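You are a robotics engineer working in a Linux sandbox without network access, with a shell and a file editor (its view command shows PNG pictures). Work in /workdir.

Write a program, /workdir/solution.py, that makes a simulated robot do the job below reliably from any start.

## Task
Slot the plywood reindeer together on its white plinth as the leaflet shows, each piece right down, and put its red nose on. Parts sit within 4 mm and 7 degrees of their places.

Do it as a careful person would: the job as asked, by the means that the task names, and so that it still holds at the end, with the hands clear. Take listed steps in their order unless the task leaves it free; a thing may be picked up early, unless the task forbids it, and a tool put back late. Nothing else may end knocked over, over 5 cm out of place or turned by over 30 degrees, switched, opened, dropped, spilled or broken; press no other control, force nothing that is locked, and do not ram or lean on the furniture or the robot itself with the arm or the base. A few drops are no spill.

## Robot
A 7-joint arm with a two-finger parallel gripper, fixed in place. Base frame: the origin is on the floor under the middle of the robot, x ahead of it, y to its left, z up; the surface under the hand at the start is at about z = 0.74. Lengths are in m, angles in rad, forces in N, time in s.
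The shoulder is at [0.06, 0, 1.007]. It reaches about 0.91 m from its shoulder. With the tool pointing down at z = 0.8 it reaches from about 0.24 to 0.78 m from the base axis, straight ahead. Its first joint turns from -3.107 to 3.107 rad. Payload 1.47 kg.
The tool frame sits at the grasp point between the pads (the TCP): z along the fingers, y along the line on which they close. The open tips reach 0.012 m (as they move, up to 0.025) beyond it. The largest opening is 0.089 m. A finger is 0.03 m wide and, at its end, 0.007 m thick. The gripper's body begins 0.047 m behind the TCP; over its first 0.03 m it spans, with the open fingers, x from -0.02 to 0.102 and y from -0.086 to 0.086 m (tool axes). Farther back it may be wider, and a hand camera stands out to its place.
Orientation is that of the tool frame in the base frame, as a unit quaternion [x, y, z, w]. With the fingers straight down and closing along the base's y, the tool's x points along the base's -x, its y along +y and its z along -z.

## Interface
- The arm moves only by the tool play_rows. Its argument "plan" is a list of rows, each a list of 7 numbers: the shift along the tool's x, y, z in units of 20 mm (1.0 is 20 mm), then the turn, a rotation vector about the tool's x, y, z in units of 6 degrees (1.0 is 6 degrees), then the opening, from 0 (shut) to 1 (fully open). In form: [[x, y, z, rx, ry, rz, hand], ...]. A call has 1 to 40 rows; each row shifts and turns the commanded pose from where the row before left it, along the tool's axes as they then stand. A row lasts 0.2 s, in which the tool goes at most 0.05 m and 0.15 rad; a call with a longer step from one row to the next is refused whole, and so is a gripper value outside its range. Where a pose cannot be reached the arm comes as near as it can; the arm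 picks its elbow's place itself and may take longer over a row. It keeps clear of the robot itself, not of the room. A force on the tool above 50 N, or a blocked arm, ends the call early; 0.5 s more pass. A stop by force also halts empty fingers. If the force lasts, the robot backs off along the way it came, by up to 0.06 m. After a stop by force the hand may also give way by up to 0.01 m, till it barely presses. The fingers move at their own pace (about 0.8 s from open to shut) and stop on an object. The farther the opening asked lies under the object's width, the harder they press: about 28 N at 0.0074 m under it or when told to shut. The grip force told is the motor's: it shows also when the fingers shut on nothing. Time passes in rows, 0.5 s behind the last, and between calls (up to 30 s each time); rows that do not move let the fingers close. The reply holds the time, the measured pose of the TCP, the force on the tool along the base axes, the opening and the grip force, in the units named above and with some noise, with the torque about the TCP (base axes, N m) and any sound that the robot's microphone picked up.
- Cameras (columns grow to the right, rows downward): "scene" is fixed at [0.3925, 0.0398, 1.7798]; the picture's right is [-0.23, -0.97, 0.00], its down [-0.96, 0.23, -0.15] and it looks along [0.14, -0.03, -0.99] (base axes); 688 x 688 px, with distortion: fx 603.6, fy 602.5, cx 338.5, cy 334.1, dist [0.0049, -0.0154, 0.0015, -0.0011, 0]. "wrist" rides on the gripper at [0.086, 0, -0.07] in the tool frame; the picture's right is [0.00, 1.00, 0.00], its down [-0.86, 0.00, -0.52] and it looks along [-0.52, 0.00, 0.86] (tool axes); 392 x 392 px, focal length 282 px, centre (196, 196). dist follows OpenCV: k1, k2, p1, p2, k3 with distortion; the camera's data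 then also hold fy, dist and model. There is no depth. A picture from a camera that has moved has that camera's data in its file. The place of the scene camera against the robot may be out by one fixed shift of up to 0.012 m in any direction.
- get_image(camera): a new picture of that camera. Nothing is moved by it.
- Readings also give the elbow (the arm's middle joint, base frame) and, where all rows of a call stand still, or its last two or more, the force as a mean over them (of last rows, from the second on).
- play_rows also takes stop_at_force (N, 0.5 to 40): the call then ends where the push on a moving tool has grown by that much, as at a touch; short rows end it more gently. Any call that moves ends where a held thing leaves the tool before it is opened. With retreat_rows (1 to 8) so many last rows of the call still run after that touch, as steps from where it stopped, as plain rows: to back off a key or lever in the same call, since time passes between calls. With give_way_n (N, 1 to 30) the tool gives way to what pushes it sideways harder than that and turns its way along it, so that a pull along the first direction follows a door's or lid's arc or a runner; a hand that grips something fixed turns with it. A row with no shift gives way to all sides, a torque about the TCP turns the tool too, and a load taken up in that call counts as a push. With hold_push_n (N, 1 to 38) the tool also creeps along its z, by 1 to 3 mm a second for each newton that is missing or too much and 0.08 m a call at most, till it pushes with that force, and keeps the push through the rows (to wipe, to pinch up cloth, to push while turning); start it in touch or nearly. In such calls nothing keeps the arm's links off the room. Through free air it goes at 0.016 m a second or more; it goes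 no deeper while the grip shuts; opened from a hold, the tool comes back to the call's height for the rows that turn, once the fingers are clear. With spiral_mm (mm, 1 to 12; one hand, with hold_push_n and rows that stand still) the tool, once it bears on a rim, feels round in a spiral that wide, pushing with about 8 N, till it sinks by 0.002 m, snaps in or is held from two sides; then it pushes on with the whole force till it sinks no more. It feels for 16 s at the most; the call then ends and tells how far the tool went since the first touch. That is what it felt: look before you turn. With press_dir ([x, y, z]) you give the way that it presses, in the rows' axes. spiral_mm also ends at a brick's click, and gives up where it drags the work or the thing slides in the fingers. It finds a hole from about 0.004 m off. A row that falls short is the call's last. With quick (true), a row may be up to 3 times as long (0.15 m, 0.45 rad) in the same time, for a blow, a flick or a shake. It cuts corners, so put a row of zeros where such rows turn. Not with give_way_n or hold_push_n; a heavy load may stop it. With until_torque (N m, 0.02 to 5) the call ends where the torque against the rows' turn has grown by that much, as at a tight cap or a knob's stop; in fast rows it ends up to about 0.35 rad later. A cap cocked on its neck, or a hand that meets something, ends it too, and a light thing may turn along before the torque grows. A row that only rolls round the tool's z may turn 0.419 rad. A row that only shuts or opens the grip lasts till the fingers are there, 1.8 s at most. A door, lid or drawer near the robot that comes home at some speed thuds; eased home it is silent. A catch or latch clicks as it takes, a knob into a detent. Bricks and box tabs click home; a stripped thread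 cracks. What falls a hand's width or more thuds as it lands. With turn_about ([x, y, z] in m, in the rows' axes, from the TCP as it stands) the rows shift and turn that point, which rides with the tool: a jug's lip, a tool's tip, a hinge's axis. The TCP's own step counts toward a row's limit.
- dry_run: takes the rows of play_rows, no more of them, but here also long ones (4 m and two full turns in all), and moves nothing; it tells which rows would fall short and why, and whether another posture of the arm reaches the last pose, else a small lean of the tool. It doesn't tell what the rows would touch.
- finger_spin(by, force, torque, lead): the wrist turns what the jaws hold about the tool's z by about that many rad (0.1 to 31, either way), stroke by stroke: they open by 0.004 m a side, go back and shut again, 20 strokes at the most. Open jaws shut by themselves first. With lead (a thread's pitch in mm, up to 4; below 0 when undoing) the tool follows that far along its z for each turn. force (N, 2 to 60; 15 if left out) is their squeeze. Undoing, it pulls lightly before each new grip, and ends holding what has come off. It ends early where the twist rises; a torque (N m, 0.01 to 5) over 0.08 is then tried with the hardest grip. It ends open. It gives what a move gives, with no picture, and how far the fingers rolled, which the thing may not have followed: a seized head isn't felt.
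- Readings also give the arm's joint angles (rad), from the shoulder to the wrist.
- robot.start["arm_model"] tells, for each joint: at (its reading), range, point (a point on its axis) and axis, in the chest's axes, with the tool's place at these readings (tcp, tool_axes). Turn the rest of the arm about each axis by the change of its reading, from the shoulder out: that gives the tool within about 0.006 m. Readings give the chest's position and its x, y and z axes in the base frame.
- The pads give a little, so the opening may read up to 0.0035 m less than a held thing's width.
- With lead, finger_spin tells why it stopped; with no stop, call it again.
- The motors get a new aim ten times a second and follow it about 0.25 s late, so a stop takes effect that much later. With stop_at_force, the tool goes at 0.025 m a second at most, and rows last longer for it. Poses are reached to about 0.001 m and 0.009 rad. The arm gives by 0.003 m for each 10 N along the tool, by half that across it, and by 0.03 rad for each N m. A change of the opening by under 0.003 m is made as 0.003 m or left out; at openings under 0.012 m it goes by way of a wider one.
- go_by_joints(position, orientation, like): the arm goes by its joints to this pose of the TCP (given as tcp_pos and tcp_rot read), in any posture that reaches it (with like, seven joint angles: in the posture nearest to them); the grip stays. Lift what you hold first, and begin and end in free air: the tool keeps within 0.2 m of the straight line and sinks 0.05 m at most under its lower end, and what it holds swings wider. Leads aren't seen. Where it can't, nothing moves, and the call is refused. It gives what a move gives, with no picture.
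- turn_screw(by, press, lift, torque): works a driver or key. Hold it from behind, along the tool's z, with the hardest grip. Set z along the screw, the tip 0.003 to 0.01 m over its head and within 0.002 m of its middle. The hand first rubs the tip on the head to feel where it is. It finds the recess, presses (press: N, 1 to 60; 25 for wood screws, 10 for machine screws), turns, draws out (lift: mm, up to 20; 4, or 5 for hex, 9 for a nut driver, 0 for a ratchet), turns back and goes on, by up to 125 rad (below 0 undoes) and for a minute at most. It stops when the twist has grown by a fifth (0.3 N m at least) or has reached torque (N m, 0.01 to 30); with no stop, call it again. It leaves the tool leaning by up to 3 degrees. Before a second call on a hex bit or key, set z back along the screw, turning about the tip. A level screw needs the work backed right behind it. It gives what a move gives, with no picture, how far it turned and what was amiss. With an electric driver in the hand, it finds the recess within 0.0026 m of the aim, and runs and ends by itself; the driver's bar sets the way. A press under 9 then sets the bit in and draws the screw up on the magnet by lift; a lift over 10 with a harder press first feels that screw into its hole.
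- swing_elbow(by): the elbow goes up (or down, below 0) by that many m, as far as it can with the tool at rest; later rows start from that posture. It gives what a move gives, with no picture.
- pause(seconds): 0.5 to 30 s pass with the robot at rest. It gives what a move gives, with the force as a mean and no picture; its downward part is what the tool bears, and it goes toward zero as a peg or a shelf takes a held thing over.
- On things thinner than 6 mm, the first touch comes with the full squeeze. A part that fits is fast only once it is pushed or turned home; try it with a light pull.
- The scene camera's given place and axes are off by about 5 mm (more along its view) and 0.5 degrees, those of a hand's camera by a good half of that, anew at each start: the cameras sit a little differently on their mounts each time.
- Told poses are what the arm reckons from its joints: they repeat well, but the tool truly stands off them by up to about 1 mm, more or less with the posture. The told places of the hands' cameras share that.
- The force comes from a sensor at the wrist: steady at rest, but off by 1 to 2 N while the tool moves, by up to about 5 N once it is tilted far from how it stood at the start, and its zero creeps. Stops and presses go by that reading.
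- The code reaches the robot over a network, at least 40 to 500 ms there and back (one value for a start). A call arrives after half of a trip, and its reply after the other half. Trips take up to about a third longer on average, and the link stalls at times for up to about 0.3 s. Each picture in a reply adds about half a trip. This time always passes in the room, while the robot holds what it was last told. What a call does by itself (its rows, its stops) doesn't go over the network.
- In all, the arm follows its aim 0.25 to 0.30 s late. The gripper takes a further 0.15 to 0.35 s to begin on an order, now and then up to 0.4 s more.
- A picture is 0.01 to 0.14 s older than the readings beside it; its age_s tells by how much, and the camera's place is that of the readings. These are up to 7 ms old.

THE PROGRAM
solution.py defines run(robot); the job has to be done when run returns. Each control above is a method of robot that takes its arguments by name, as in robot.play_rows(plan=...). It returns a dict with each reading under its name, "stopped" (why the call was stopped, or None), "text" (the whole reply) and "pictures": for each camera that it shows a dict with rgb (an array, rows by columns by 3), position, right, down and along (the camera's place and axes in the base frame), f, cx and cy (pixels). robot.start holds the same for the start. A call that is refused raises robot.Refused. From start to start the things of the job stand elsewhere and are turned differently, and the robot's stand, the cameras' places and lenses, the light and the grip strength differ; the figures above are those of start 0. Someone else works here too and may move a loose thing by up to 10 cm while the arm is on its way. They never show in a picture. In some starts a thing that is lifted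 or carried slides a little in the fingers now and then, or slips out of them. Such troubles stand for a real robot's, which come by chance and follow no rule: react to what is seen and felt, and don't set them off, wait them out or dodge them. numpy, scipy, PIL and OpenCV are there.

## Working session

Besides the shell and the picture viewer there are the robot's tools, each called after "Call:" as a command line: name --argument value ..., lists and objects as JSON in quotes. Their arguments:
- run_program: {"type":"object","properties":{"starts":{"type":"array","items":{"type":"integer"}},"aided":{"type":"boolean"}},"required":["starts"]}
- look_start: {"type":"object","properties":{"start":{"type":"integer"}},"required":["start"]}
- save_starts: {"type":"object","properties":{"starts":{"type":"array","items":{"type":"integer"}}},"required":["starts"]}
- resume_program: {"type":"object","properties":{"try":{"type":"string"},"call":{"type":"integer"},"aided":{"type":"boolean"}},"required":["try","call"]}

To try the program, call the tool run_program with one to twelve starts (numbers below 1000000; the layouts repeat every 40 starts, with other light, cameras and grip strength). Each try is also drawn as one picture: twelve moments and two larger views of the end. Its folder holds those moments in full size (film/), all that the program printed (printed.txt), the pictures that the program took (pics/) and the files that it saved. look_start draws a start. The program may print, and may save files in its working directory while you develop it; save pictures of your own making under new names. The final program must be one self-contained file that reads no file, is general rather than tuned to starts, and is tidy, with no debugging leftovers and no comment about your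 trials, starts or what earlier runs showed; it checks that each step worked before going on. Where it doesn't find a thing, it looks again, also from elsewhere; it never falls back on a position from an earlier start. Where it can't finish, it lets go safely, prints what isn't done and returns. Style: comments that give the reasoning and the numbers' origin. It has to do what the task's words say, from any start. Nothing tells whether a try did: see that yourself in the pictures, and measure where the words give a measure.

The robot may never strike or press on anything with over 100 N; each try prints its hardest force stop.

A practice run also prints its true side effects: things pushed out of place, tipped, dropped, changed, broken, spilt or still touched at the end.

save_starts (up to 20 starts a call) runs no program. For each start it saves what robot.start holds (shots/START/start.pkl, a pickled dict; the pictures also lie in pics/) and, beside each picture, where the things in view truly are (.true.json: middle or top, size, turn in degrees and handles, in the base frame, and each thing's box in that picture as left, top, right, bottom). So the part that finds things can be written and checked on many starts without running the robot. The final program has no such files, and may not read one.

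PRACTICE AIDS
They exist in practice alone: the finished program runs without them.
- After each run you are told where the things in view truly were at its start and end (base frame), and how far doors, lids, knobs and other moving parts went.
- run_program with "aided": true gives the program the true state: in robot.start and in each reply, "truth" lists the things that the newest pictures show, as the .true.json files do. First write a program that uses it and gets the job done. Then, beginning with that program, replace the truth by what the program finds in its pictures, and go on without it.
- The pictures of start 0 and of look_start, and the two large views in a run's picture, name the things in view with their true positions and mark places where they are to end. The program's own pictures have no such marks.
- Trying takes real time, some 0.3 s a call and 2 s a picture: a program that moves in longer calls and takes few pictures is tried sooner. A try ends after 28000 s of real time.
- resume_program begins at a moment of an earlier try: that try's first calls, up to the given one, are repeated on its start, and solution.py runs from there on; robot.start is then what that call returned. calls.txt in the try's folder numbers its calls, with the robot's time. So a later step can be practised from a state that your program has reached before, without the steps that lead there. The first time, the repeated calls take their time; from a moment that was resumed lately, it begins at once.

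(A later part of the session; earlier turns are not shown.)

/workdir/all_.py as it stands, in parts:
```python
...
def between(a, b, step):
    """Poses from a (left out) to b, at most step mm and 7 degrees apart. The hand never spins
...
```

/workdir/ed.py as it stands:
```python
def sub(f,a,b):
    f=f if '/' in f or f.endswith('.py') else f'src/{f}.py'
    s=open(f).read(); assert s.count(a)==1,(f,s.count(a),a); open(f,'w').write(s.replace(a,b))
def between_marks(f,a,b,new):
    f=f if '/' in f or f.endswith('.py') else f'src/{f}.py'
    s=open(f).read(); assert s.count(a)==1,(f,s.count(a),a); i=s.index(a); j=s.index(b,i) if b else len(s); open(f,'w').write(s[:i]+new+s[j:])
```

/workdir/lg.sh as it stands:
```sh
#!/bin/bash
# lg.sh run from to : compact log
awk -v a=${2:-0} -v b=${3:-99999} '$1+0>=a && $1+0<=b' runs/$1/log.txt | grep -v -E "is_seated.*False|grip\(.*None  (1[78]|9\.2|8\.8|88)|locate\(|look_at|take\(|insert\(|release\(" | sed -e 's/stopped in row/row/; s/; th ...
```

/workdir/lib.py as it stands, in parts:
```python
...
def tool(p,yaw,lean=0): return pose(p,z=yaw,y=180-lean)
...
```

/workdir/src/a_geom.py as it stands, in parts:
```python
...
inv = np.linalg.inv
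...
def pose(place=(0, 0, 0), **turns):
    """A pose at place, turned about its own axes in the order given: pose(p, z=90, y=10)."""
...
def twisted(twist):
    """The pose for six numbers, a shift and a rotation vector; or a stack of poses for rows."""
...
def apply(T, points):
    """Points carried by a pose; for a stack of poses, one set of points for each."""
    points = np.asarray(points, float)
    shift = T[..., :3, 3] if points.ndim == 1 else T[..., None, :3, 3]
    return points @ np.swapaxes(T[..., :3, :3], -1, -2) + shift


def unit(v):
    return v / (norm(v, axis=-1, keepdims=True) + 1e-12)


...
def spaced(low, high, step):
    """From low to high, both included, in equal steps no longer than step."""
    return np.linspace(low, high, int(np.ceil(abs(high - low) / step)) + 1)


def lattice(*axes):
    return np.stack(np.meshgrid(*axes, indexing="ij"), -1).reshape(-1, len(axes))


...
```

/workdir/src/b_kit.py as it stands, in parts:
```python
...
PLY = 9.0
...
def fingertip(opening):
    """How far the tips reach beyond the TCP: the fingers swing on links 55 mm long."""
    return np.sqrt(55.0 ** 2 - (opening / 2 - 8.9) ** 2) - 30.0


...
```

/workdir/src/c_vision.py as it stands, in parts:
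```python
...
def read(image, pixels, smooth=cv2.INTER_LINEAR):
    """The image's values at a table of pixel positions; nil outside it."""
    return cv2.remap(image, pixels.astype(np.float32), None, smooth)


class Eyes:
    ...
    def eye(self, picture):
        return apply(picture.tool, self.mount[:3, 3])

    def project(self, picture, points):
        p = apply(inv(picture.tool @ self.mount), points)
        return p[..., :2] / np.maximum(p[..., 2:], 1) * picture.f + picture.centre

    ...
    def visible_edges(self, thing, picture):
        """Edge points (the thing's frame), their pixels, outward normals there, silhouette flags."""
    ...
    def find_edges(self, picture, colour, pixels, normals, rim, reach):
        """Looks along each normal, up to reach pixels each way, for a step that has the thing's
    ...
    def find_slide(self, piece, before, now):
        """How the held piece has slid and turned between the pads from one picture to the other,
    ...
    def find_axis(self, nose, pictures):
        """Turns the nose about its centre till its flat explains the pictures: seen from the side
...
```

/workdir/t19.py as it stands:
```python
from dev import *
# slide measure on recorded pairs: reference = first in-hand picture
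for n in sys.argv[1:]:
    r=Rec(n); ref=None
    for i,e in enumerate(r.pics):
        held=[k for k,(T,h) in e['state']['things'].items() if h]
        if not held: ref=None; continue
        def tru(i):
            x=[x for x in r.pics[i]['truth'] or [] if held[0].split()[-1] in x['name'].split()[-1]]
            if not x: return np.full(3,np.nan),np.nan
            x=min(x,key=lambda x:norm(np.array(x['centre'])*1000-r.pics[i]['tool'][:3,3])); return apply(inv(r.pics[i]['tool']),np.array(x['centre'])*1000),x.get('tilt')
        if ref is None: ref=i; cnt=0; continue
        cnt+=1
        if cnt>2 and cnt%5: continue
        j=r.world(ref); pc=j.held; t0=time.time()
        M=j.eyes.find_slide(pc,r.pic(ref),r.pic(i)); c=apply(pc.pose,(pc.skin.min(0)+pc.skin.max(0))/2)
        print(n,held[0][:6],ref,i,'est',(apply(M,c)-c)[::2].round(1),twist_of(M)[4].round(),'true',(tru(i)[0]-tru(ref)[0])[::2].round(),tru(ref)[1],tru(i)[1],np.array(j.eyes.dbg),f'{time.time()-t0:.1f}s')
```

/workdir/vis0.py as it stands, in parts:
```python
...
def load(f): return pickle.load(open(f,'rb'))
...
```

```bash
cd /workdir && ./lg.sh 021_start3 0 400 170 | head -150
```

```text
 0.0 c0 get_bearings()
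 3.3 c1 survey(0)
 16.8 c13 survey -> [#0 #1 #2 #3 #4 #5] 
 16.8 c13 fit plinth [#0 #1 #2 #3 #4 #5] 0.99 moved[ 1.5 -0. 2.4 0. -0. 0. ] 
 16.8 c13 find_pieces([#0 #1 #2 #3 #4 #5])
 16.8 c13 search(body, [#0 #1 #2 #3 #4 #5]) -> 0.72 (1.9s) body: [747.3 311.6 815.8] yaw-89.8 tilt0.6 err[ 0.3 -0.4 3.8] T:yaw-90.0 tilt0
 16.8 c13 search(front legs, [#0 #1 #2 #3 #4 #5]) -> 0.85 (1.5s) front legs: [617.3 324.8 803. ] yaw-179.8 tilt0.1 err[ 0.3 -0.2 3. ] T:yaw-90.0 tilt0
 16.8 c13 search(hind legs, [#0 #1 #2 #3 #4 #5]) -> 0.88 (1.4s) hind legs: [617.3 385. 802.5] yaw0.6 tilt0.2 err[0.3 0. 2.5] T:yaw-90.0 tilt0
 16.8 c13 search(antlers, [#0 #1 #2 #3 #4 #5]) -> 0.66 (1.6s) antlers: [ 617.2 -129.7 798.1] yaw179.9 tilt0.1 err[0.2 0.3 4.1] T:yaw-90.0 tilt0
 16.8 c13 search(saddle, [#0 #1 #2 #3 #4 #5]) -> 0.84 (1.4s) saddle: [ 617.2 -194.9 775.6] yaw-179.9 tilt0.5 err[0.2 0.1 3.6] T:yaw-90.0 tilt0
 16.8 c13 search(ears, [#0 #1 #2 #3 #4 #5]) -> 0.88 (1.2s) ears: [ 617.3 -259.6 767.5] yaw-0.1 tilt0.4 err[0.3 0.4 3.5] T:yaw-90.0 tilt0
 16.8 c13 search(nose, [#0 #1 #2 #3 #4 #5]) -> 1.00 nose: [ 737. -165. 770.3] yaw-15.0 tilt0.0 err[-0. -0. 4.3] T:yaw-90.0 tilt0
 46.0 c23 fit plinth [#6 #7 #8 #9 #10] 0.97 moved[ 0.6 0.5 -2.3 -0. -0. -0.3] mount[ 1.2 0.8 2.6 0.1 -0.2 0.2]
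 46.0 c23 fit board [#0 #1 #2 #3 #4 #5] 0.94 moved[-2.3 0.6 0. -0. -0. -0.1] 
 46.0 c23 fit front legs [#0 #1 #2 #3 #4 #5] 0.87 moved[ 0.2 0.1 -1.7 -0.6 0.5 0.2] 
 46.0 c23 fit hind legs [#0 #1 #2 #3 #4 #5] 0.93 moved[-0. -0.2 -1.5 0.1 -0. -0.9] 
 46.0 c23 fit body [#0 #1 #2 #3 #4 #5] 0.66 moved[-0. -0.5 -2. 0.4 -0. 0.2] 
 46.0 c23 fit saddle [#0 #1 #2 #3 #4 #5] 0.77 moved[-0.1 -0. -1.9 0.4 -0.3 0.3] 
 46.0 c23 fit ears [#0 #1 #2 #3 #4 #5] 0.87 moved[-0. 0.4 -2.8 1.2 -0.3 -0.3] 
 46.0 c23 fit antlers [#0 #1 #2 #3 #4 #5] 0.58 moved[-0.6 0.2 -2.9 -0. -0.3 -0.2] 
 46.0 c23 fit nose [#0 #1 #2 #3 #4 #5] 0.88 moved[-0.4 -0.1 -2.8 0. 0. 0. ] 
 56.2 c27 fit front legs [#11 #12] 0.95 moved[-0.7 0.3 -0.4 0.5 -0.4 -0.8] 
 56.2 c27 locate -> None front legs: [616.8 325.3 800.9] yaw179.6 tilt0.2 err[-0.2 0.3 0.9] T:yaw-90.0 tilt0
 56.2 c28 choose(front legs) -> <SEAT grip(w9 c0 tip[ 0. 0. 45.] z[ 0. 0. -10.]) to [632. 15.5 833. ] spin-2 lean0> 
 61.6 c31 fit front legs [#13] 0.89 moved[-0. 0. 0. 0. 0.2 0.1] 
 66.9 c33 guarded False off [-0.3 -0.5 -0.5] [0.3 0.2 0.2]
 69.9 c36 fit front legs [#14] 0.97 moved[ 0.3 0.1 -0.4 -0.3 -0.6 -0. ] 
 69.9 c36 fit front legs [#14] 0.97 moved[ 0.3 0.1 -0.4 -0.3 -0.6 -0. ] 
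 69.9 c36 measure_in_hand(front legs, #14) -> 0.97 [ 0.5 -0.2 69.4 0. -179.4 -0.5] front legs*: [617.8 324.9 825.8] yaw179.5 tilt0.0 err[-0.2 -0.1 0.8] T:yaw-90.0 tilt0
 74.9 c38 fit front legs [#15] 0.96 moved[ 0.3 -0. -0.1 0.1 -0.3 -0. ] 
 74.9 c38 fit front legs [#15] 0.96 moved[ 0.2 -0. -0.4 0.1 -0.3 -0. ] 
 74.9 c38 measure_in_hand(front legs, #15) -> 0.96 [ 0.9 -0.2 69.4 0.1 -179.1 -0.4] front legs*: [632.7 15.8 839.6] yaw-179.9 tilt0.3 err[-0.3 -0.2 0.6] T:yaw-90.0 tilt0
 74.9 c38 fit plinth [#15] 0.98 moved[ 0.2 -0.2 0.8 0. 0. -0. ] 
 76.5 c39 guarded False off [0. 0.3 0.4] [ 0.4 0.2 -0.2]
 78.9 c40 guarded False off [-0.2 -0.1 1.5] [ 0.3 -0.1 2.6]
 94.0 c47 fit plinth [#16 #17] 0.99 moved[-0.3 0.3 -0.3 0. 0. -0.1] 
 94.0 c47 fit front legs [#16 #17] 0.99 moved[-0.3 0.2 -0.4 0.2 0.1 -0. ] 
 94.0 c47 locate -> None front legs: [631.9 15.5 814.5] yaw179.7 tilt0.2 err[-0.1 0.5 0.5] T:yaw-90.0 tilt0
 94.0 c47 is_seated(front legs) -> True 
 105.1 c51 fit hind legs [#18 #19] 0.97 moved[-0.2 0.6 -0.5 -0.1 0.3 0.3] 
 105.1 c51 locate -> None hind legs: [617. 385.4 800.4] yaw0.1 tilt0.2 err[0. 0.4 0.4] T:yaw-90.0 tilt0
 105.1 c52 choose(hind legs) -> <SEAT grip(w9 c0 tip[-0. 0. 45.] z[ -0. 0. -10.]) to [632.3 105.5 833.5] spin-10 lean0> 
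 110.9 c55 fit hind legs [#20] 0.88 moved[-0.3 -0.3 0.1 -0.1 -0.3 -0.3] 
 116.0 c57 guarded False off [-0.4 0. -0.3] [ 0.5 0. -0.2]
 119.4 c60 fit hind legs [#21] 0.99 moved[ 0.5 0.1 -0.4 -0. 0.2 -0.1] 
 119.4 c60 fit hind legs [#21] 0.96 moved[ 0.4 0.1 -0.9 -0. 0.3 -0. ] 
 119.4 c60 measure_in_hand(hind legs, #21) -> 0.99 [ -0.6 0.1 69.4 -180. -0.1 -0.3] hind legs*: [616.6 385. 825.9] yaw-0.1 tilt0.2 err[-0.4 -0. 0.9] T:yaw-90.0 tilt0
 119.4 c61 !stopped row 12: the held thing left the tool [ 0. 0.7 -0.4]
 122.5 c61 free_hand()
 123.9 c62 survey(0)
 138.9 c75 survey -> [#22 #23 #24 #25 #26 #27] 
 138.9 c75 find_pieces([#22 #23 #24 #25 #26 #27])
 138.9 c75 search(hind legs, [#22 #23 #24 #25 #26 #27]) -> 0.83 (1.3s) hind legs: [614.3 206.4 769.1] yaw-5.7 tilt73.4 err[-0.7 0.4 2.1] T:yaw-95.0 tilt74
 149.2 c79 fit plinth+ [#28 #29] 0.87 moved[-1.3 -0.8 -0.9 -0. 0. -0. ] 
 149.2 c79 fit hind legs [#28 #29] 0.95 moved[-0.3 -0.6 -2. 0.7 0.3 1.1] 
 149.2 c79 locate -> None (2.1s) hind legs: [614. 205.8 767.1] yaw-5.1 tilt74.1 err[-1. -0.2 0.1] T:yaw-95.0 tilt74
 149.2 c80 !dry would fall short: row 32 (row 32: joint 1 at its end (1 is at the shoulder); short by 0.004 m and 0.105 rad; another posture of the arm reaches the last p
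 149.2 c81 choose(hind legs) -> <SEAT grip(w60 c52 tip[-0. 7.6 70.4] z[-0. -7. -7.]) to [631.2 127. 847.9] spin78 lean45> 
 150.9 c82 grip(68.50) -> None 68.9
 155.1 c84 fit hind legs [#30] 0.85 moved[ 0.1 -0.3 0.2 -0.2 -0. 0.1] 
 159.0 c86 guarded False off [-0.2 0.2 0.7] [ 0.5 0. -0.4]
 160.9 c87 grip(0) -> None 59.2
 160.9 c88 !stopped row 5: the held thing left the tool [ 0.5 -0.2 -0.5]
 162.2 c88 take RAISED Setback('row 5: the held thing left the tool; the commanded pose is now the measured one')
 162.2 c88 free_hand()
 163.9 c89 survey(0)
 167.9 c90 survey RAISED Setback('the arm fell short of its goal')
 167.9 c90 locate RAISED Setback('the arm fell short of its goal')
 167.9 c90 free_hand()
 169.1 c91 grip(9.00) -> None 9.9
 170.5 c92 survey(0)
 171.3 c93 survey RAISED Setback('the arm fell short of its goal')
 171.3 c93 locate RAISED Setback('the arm fell short of its goal')
 171.3 c93 free_hand()
 172.9 c94 survey(0)
 173.8 c95 survey RAISED Setback('the arm fell short of its goal')
 173.8 c95 locate RAISED Setback('the arm fell short of its goal')
 173.8 c95 free_hand()
 175.2 c96 survey(0)
 176.0 c97 survey RAISED Setback('the arm fell short of its goal')
 176.0 c97 locate RAISED Setback('the arm fell short of its goal')
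 176.0 c97 free_hand()
 177.5 c98 survey(0)
 178.3 c99 survey RAISED Setback('the arm fell short of its goal')
 178.3 c99 locate RAISED Setback('the arm fell short of its goal')
 178.3 c99 free_hand()
 179.3 c100 survey(0)
 180.1 c101 survey RAISED Setback('the arm fell short of its goal')
 180.1 c101 locate RAISED Setback('the arm fell short of its goal')
 180.1 c101 free_hand()
 181.1 c102 survey(0)
 181.9 c103 survey RAISED Setback('the arm fell short of its goal')
 181.9 c103 locate RAISED Setback('the arm fell short of its goal')
 181.9 c103 free_hand()
 183.0 c104 survey(0)
 183.8 c105 survey RAISED Setback('the arm fell short of its goal')
 183.8 c105 locate RAISED Setback('the arm fell short of its goal')
 183.8 c105 free_hand()
 184.8 c106 END cpu 17
```

```bash
cd /workdir && python3 - <<'E'
import pickle,numpy as np
np.set_printoptions(precision=2,suppress=True,linewidth=200)
d=pickle.load(open('runs/023_start3/rec.pkl','rb')); print(d['joints'][:14])
E
python3 t19.py 020_start4 021_start0 021_start1 021_start2 021_start21 021_start3 021_start8 023_start3 023_start21 2>&1 | awk '{ $NF=""; print }' | grep -v "est \[ *-\?0\. *-\?0\.\] -\?0.0 true \[ *-\?[01]\. *-\?[01]\.\]" | head -70
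```

```text
[[ 1.    3.3  -0.01 -0.19  0.01  1.86  0.    1.47  0.    0.48  0.    1.1   0.06  0.    1.3 ]
 [ 2.    6.3   0.34  0.19  0.48  1.63 -0.56  1.01  1.01  0.55  0.38  1.1   0.15  0.06  1.29]
 [ 4.    8.4   0.31 -0.51  0.3   2.31 -0.2   0.88  0.71  0.43  0.22  1.1  -0.04 -0.01  1.29]
 [ 6.   10.6   0.22 -0.32 -0.04  2.2  -0.16  0.73  0.27  0.55  0.08  1.1   0.02 -0.01  1.3 ]
 [ 8.   12.7   0.14 -0.79 -0.3   2.51 -0.19  0.87 -0.05  0.43 -0.07  1.09 -0.11 -0.04  1.25]
 [10.   14.7   0.36 -0.22 -0.8   2.03  0.11  0.77 -0.53  0.55 -0.23  1.1   0.05 -0.05  1.3 ]
 [12.   16.8   0.35 -0.29 -1.15  1.95  0.15  0.94 -0.91  0.43 -0.38  1.1   0.02 -0.07  1.29]
 [14.   32.8   0.64  0.6  -0.17  1.42  0.18  1.04 -0.62  0.62  0.33  0.91  0.23  0.12  1.22]
 [16.   38.1   0.53  0.8  -0.37  1.17  0.68  1.39  1.1   0.64  0.28  0.89  0.28  0.11  1.18]
 [19.   40.1   0.53  0.8  -0.37  1.18  0.68  1.39  1.1   0.64  0.28  0.89  0.28  0.11  1.18]
 [20.   43.7   0.76  0.7  -0.34  1.3   0.23  1.18  0.4   0.62  0.32  0.89  0.24  0.14  1.2 ]
 [22.   45.1   0.76  0.7  -0.34  1.3   0.23  1.18  0.4   0.62  0.32  0.89  0.24  0.14  1.2 ]
 [23.   48.9   0.77  0.78 -0.34  1.38  0.27  1.03  0.37  0.62  0.32  0.82  0.24  0.16  1.18]
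 [24.   50.1   0.77  0.78 -0.34  1.38  0.27  1.03  0.37  0.62  0.32  0.82  0.24  0.16  1.18]]
021_start0 hind l 22 23 est [-0. 1.] 0.0 true [0. 2.] 0 0 [ 0.99 1.09 14. ] 
021_start0 saddle 36 37 est [-0.3 1.9] -1.0 true [-0. 2.] 0 2 [ 0.51 1.08 15. ] 
021_start0 ears 43 44 est [-0.1 0.4] -1.0 true [-0. -0.] 1 0 [ 0.88 0.96 18. ] 
021_start1 front 14 15 est [-0. -1.] 0.0 true [ 0. -0.] 0 1 [ 1.04 1.12 14. ] 
021_start1 body 28 29 est [-0. -0.5] 0.0 true [ 0. -1.] 0 0 [ 1.06 1.12 17. ] 
021_start1 ears 52 53 est [-0.5 -0.4] -4.0 true [ 0. -0.] 0 0 [ 0.8 0.97 13. ] 
021_start2 hind l 22 23 est [-0. 14.] 2.0 true [1. 5.] 0 1 [ 0.78 1.12 13. ] 
021_start2 body 29 30 est [-0.6 2.4] 1.0 true [-1. 3.] 0 2 [ 0.4 1.02 13. ] 
021_start21 front 14 24 est [-0.4 -0. ] -1.0 true [0. 1.] 0 1 [ 0.95 1.01 21. ] 
021_start21 front 29 39 est [3. 0.1] 0.0 true [0. 1.] 1 1 [ 0.76 1. 16. ] 
021_start21 front 44 45 est [0. 0.] 0.0 true [-2. -0.] 0 0 [ 0.75 0.75 20. ] 
021_start21 front 44 46 est [0. 0.] 0.0 true [-2. 0.] 0 1 [ 0.68 0.68 20. ] 
021_start21 hind l 57 67 est [-0. 0.5] 0.0 true [ 1. -0.] 0 1 [ 0.97 1.07 15. ] 
021_start21 hind l 72 74 est [0.6 3.5] 9.0 true [-0. -1.] 0 1 [ 0.79 0.98 17. ] 
021_start21 hind l 72 77 est [0.3 3. ] 6.0 true [-0. -1.] 0 1 [ 0.78 1. 17. ] 
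021_start21 saddle 90 91 est [-0.1 -0.3] -2.0 true [-1. -0.] 0 0 [ 0.88 0.95 14. ] 
021_start21 ears 97 98 est [0.1 6. ] 0.0 true [-1. -0.] 1 0 [ 0.57 0.8 10. ] 
021_start21 ears 102 103 est [ 0. -0.5] 0.0 true [0. 0.] 1 2 [ 0.87 0.98 13. ] 
021_start21 ears 112 113 est [ 0. -0.5] 0.0 true [-0. 0.] 1 1 [ 0.78 0.83 15. ] 
021_start21 ears 117 118 est [-0.1 -0.1] -1.0 true [-0. -0.] 1 0 [ 0.8 0.87 13. ] 
021_start21 ears 122 123 est [ 0. -0.5] 0.0 true [1. 0.] 0 0 [ 0.86 0.91 12. ] 
021_start21 ears 127 128 est [-0.3 1.2] -3.0 true [1. 0.] 1 0 [ 0.71 0.91 15. ] 
021_start21 ears 132 133 est [-0.3 1.7] -3.0 true [ 0. -0.] 2 1 [ 0.65 0.81 15. ] 
021_start21 ears 137 138 est [-0.3 1.2] -3.0 true [0. 0.] 3 1 [ 0.67 0.81 14. ] 
021_start21 ears 142 143 est [-0.1 -0.1] -1.0 true [-1. -1.] 1 1 [ 0.78 0.84 14. ] 
021_start8 front 14 15 est [0.1 7.5] 1.0 true [-0. 7.] 1 0 [ 0.83 1.18 13. ] 
021_start8 saddle 35 36 est [-0.2 0.8] -2.0 true [-1. 1.] 0 4 [ 0.62 1.2 15. ] 
021_start8 ears 42 43 est [0.4 0.2] 3.0 true [0. 1.] 2 3 [ 0.71 0.97 22. ] 
023_start21 front 9 10 est [0. 0.] 0.0 true [0. 2.] 0 1 [ 0.88 0.88 14. ] 
023_start21 front 9 14 est [0. 1.] 1.0 true [1. 1.] 0 3 [ 0.64 0.78 14. ] 
023_start21 front 9 19 est [-0. 0.5] 0.0 true [0. 1.] 0 4 [ 0.52 0.79 14. ] 
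023_start21 front 24 25 est [0.4 3. ] 6.0 true [1. 0.] 0 0 [ 0.74 0.95 14. ] 
023_start21 front 24 26 est [0.3 2.5] 4.0 true [1. 1.] 0 1 [ 0.79 0.99 14. ] 
023_start21 front 24 29 est [0.1 1.5] 2.0 true [0. 1.] 0 3 [ 0.65 0.96 14. ] 
023_start21 front 24 34 est [-0.1 -0.5] -2.0 true [1. 1.] 0 4 [ 0.69 0.97 14. ] 
023_start21 front 39 40 est [0.4 3. ] 6.0 true [0. 0.] 0 0 [ 0.85 1.06 15. ] 
023_start21 front 39 41 est [0.4 3. ] 6.0 true [1. 0.] 0 1 [ 0.78 1. 15. ] 
023_start21 hind l 49 50 est [ 0.1 -0.5] 1.0 true [ 1. -0.] 0 1 [ 1.04 1.11 10. ] 
023_start21 saddle 63 64 est [-0.1 -0.4] -1.0 true [-1. 1.] 0 1 [ 0.91 0.97 14. ] 
023_start21 ears 70 71 est [0. 0.] 0.0 true [-2. -0.] 1 1 [ 1.08 1.08 11. ] 
023_start21 ears 83 84 est [0. 0.] 0.0 true [-1. -6.] 102 9 [ 0.96 0.96 35. ] 
023_start21 nose 97 98 est [0. 0.] 0.0 true [-2. -1.] 0 0 [ 0.81 0.81 40. ] 
```

View /workdir/start0/pics/000_scene.png

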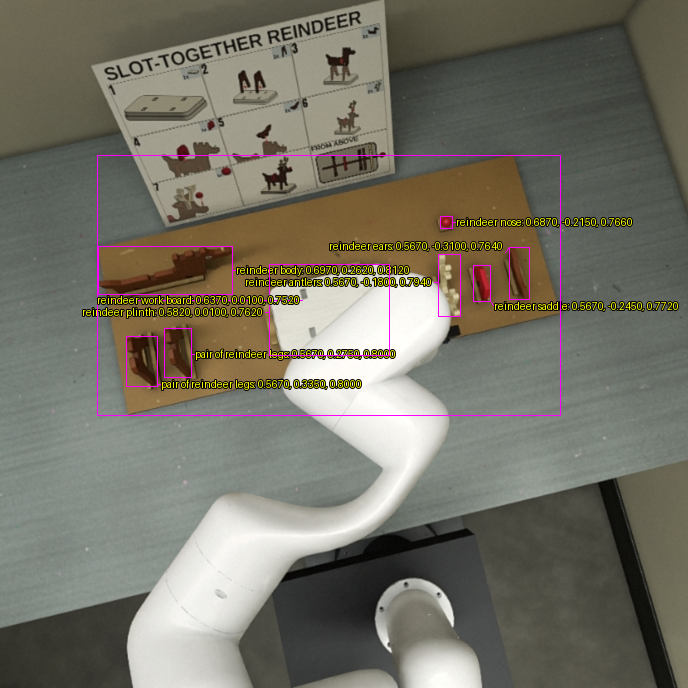

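```bash
cd /workdir && python3 - <<'E'
from ed import *
between_marks('c_vision','    def find_slide(','    def find_axis(','''    def find_slide(self, piece, before, now):
        """How the held piece has slid and turned between the pads from one picture to the other,
        as a pose in the tool frame. A held plate is seen edge on, too thin to be fitted anew; but
        the steps of shade at its corners can be followed."""
        points, pixels, normals, rim = self.visible_edges(piece, before)
        offset, trust = self.find_edges(before, piece.colour, pixels, normals, rim, 3)
        useful = (abs(normals[:, 1]) > 0.5) & (trust > 0.05)  # only edges across the fingers tell
        if not useful.any():
            return np.eye(4)
        points, found = apply(piece.pose, points[useful]), (pixels + offset[:, None] * normals)[useful]
        # It is gravity that moves the piece, with the hand as it stood then, now, or in between.
        fall, blend, turn = lattice(spaced(0, 45, 0.5), (0, 0.5, 1), spaced(-20, 20, 1) * piece.flat).T
        down = unit(-(np.outer(blend, now.tool[2, :3]) + np.outer(1 - blend, before.tool[2, :3])) * [1, 0, 1])
        pads = pose((0, 0, fingertip(PLY) - 10))
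        moves = pads @ twisted(np.c_[fall[:, None] * down, np.outer(turn, [0, 1, 0])]) @ inv(pads)
        lever = np.cross(piece.place - pads[:3, 3], down)[:, 1] * np.sign(turn)
        doubt = 0.08 * (fall + abs(turn) > 0) + 0.004 * fall + np.where(lever > 6, 0.01, 0.05) * abs(turn)
        flow = self.project(now, apply(now.tool @ moves, points)) - self.project(now, apply(now.tool, points))
        plain = read(before.steps, found[None])[0]
        match = np.minimum(read(now.steps, found + flow), 1.1 * plain) @ plain / (plain @ plain)
        self.dbg = match[doubt == 0].max(), match[(match - doubt).argmax()], useful.sum()
        return moves[(match - doubt).argmax()]

''')
E
python3 t19.py 020_start4 021_start0 021_start1 021_start2 021_start21 021_start3 021_start8 023_start3 023_start21 2>&1 | awk '{ $NF=""; print }' | grep -v "est \[ *-\?0\. *-\?0\.\] -\?0.0 true \[ *-\?[01]\. *-\?[01]\.\]" | head -70
```

```text
021_start0 hind l 22 23 est [0. 0.] 0.0 true [0. 2.] 0 0 [ 0.96 0.96 14. ] 
021_start0 saddle 36 37 est [-0.3 1.9] -1.0 true [-0. 2.] 0 2 [ 0.5 1.06 15. ] 
021_start1 ears 52 53 est [-0.2 0.8] -2.0 true [ 0. -0.] 0 0 [ 0.8 0.92 13. ] 
021_start2 hind l 22 23 est [0. 4.] 1.0 true [1. 5.] 0 1 [ 0.78 1.01 13. ] 
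021_start2 body 29 30 est [-0.6 2.4] 1.0 true [-1. 3.] 0 2 [ 0.39 1. 13. ] 
021_start21 front 29 39 est [0. 9.] 0.0 true [0. 1.] 1 1 [ 0.75 0.87 16. ] 
021_start21 front 44 45 est [0. 0.] 0.0 true [-2. -0.] 0 0 [ 0.75 0.75 20. ] 
021_start21 front 44 46 est [0. 0.] 0.0 true [-2. 0.] 0 1 [ 0.68 0.68 20. ] 
021_start21 hind l 57 67 est [-0. 0.5] 0.0 true [ 1. -0.] 0 1 [ 0.95 1.03 15. ] 
021_start21 ears 97 98 est [0. 6.4] -1.0 true [-1. -0.] 1 0 [ 0.57 0.8 10. ] 
021_start21 ears 127 128 est [-0.3 1.2] -3.0 true [1. 0.] 1 0 [ 0.7 0.91 15. ] 
021_start21 ears 132 133 est [-0.3 1.7] -3.0 true [ 0. -0.] 2 1 [ 0.65 0.81 15. ] 
021_start21 ears 137 138 est [-0.3 1.2] -3.0 true [0. 0.] 3 1 [ 0.67 0.81 14. ] 
021_start8 front 14 15 est [0. 6.5] 0.0 true [-0. 7.] 1 0 [ 0.82 1.08 13. ] 
021_start8 saddle 35 36 est [-0.3 1.4] -1.0 true [-1. 1.] 0 4 [ 0.61 1.1 15. ] 
021_start8 ears 42 43 est [0.2 0.8] 2.0 true [0. 1.] 2 3 [ 0.71 0.93 22. ] 
023_start21 front 9 10 est [0. 0.] 0.0 true [0. 2.] 0 1 [ 0.87 0.87 14. ] 
023_start21 front 9 14 est [-0. 0.5] 0.0 true [1. 1.] 0 3 [ 0.63 0.74 14. ] 
023_start21 front 9 19 est [-0. 0.5] 0.0 true [0. 1.] 0 4 [ 0.51 0.77 14. ] 
023_start21 front 24 29 est [0.1 1. ] 1.0 true [0. 1.] 0 3 [ 0.65 0.9 14. ] 
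023_start21 front 24 34 est [-0.1 0.5] -1.0 true [1. 1.] 0 4 [ 0.69 0.89 14. ] 
023_start21 ears 70 71 est [0. 0.] 0.0 true [-2. -0.] 1 1 [ 1.07 1.07 11. ] 
023_start21 ears 83 84 est [0. 0.] 0.0 true [-1. -6.] 102 9 [ 0.93 0.93 35. ] 
023_start21 nose 97 98 est [0. 0.] 0.0 true [-2. -1.] 0 0 [ 0.81 0.81 40. ] 
```

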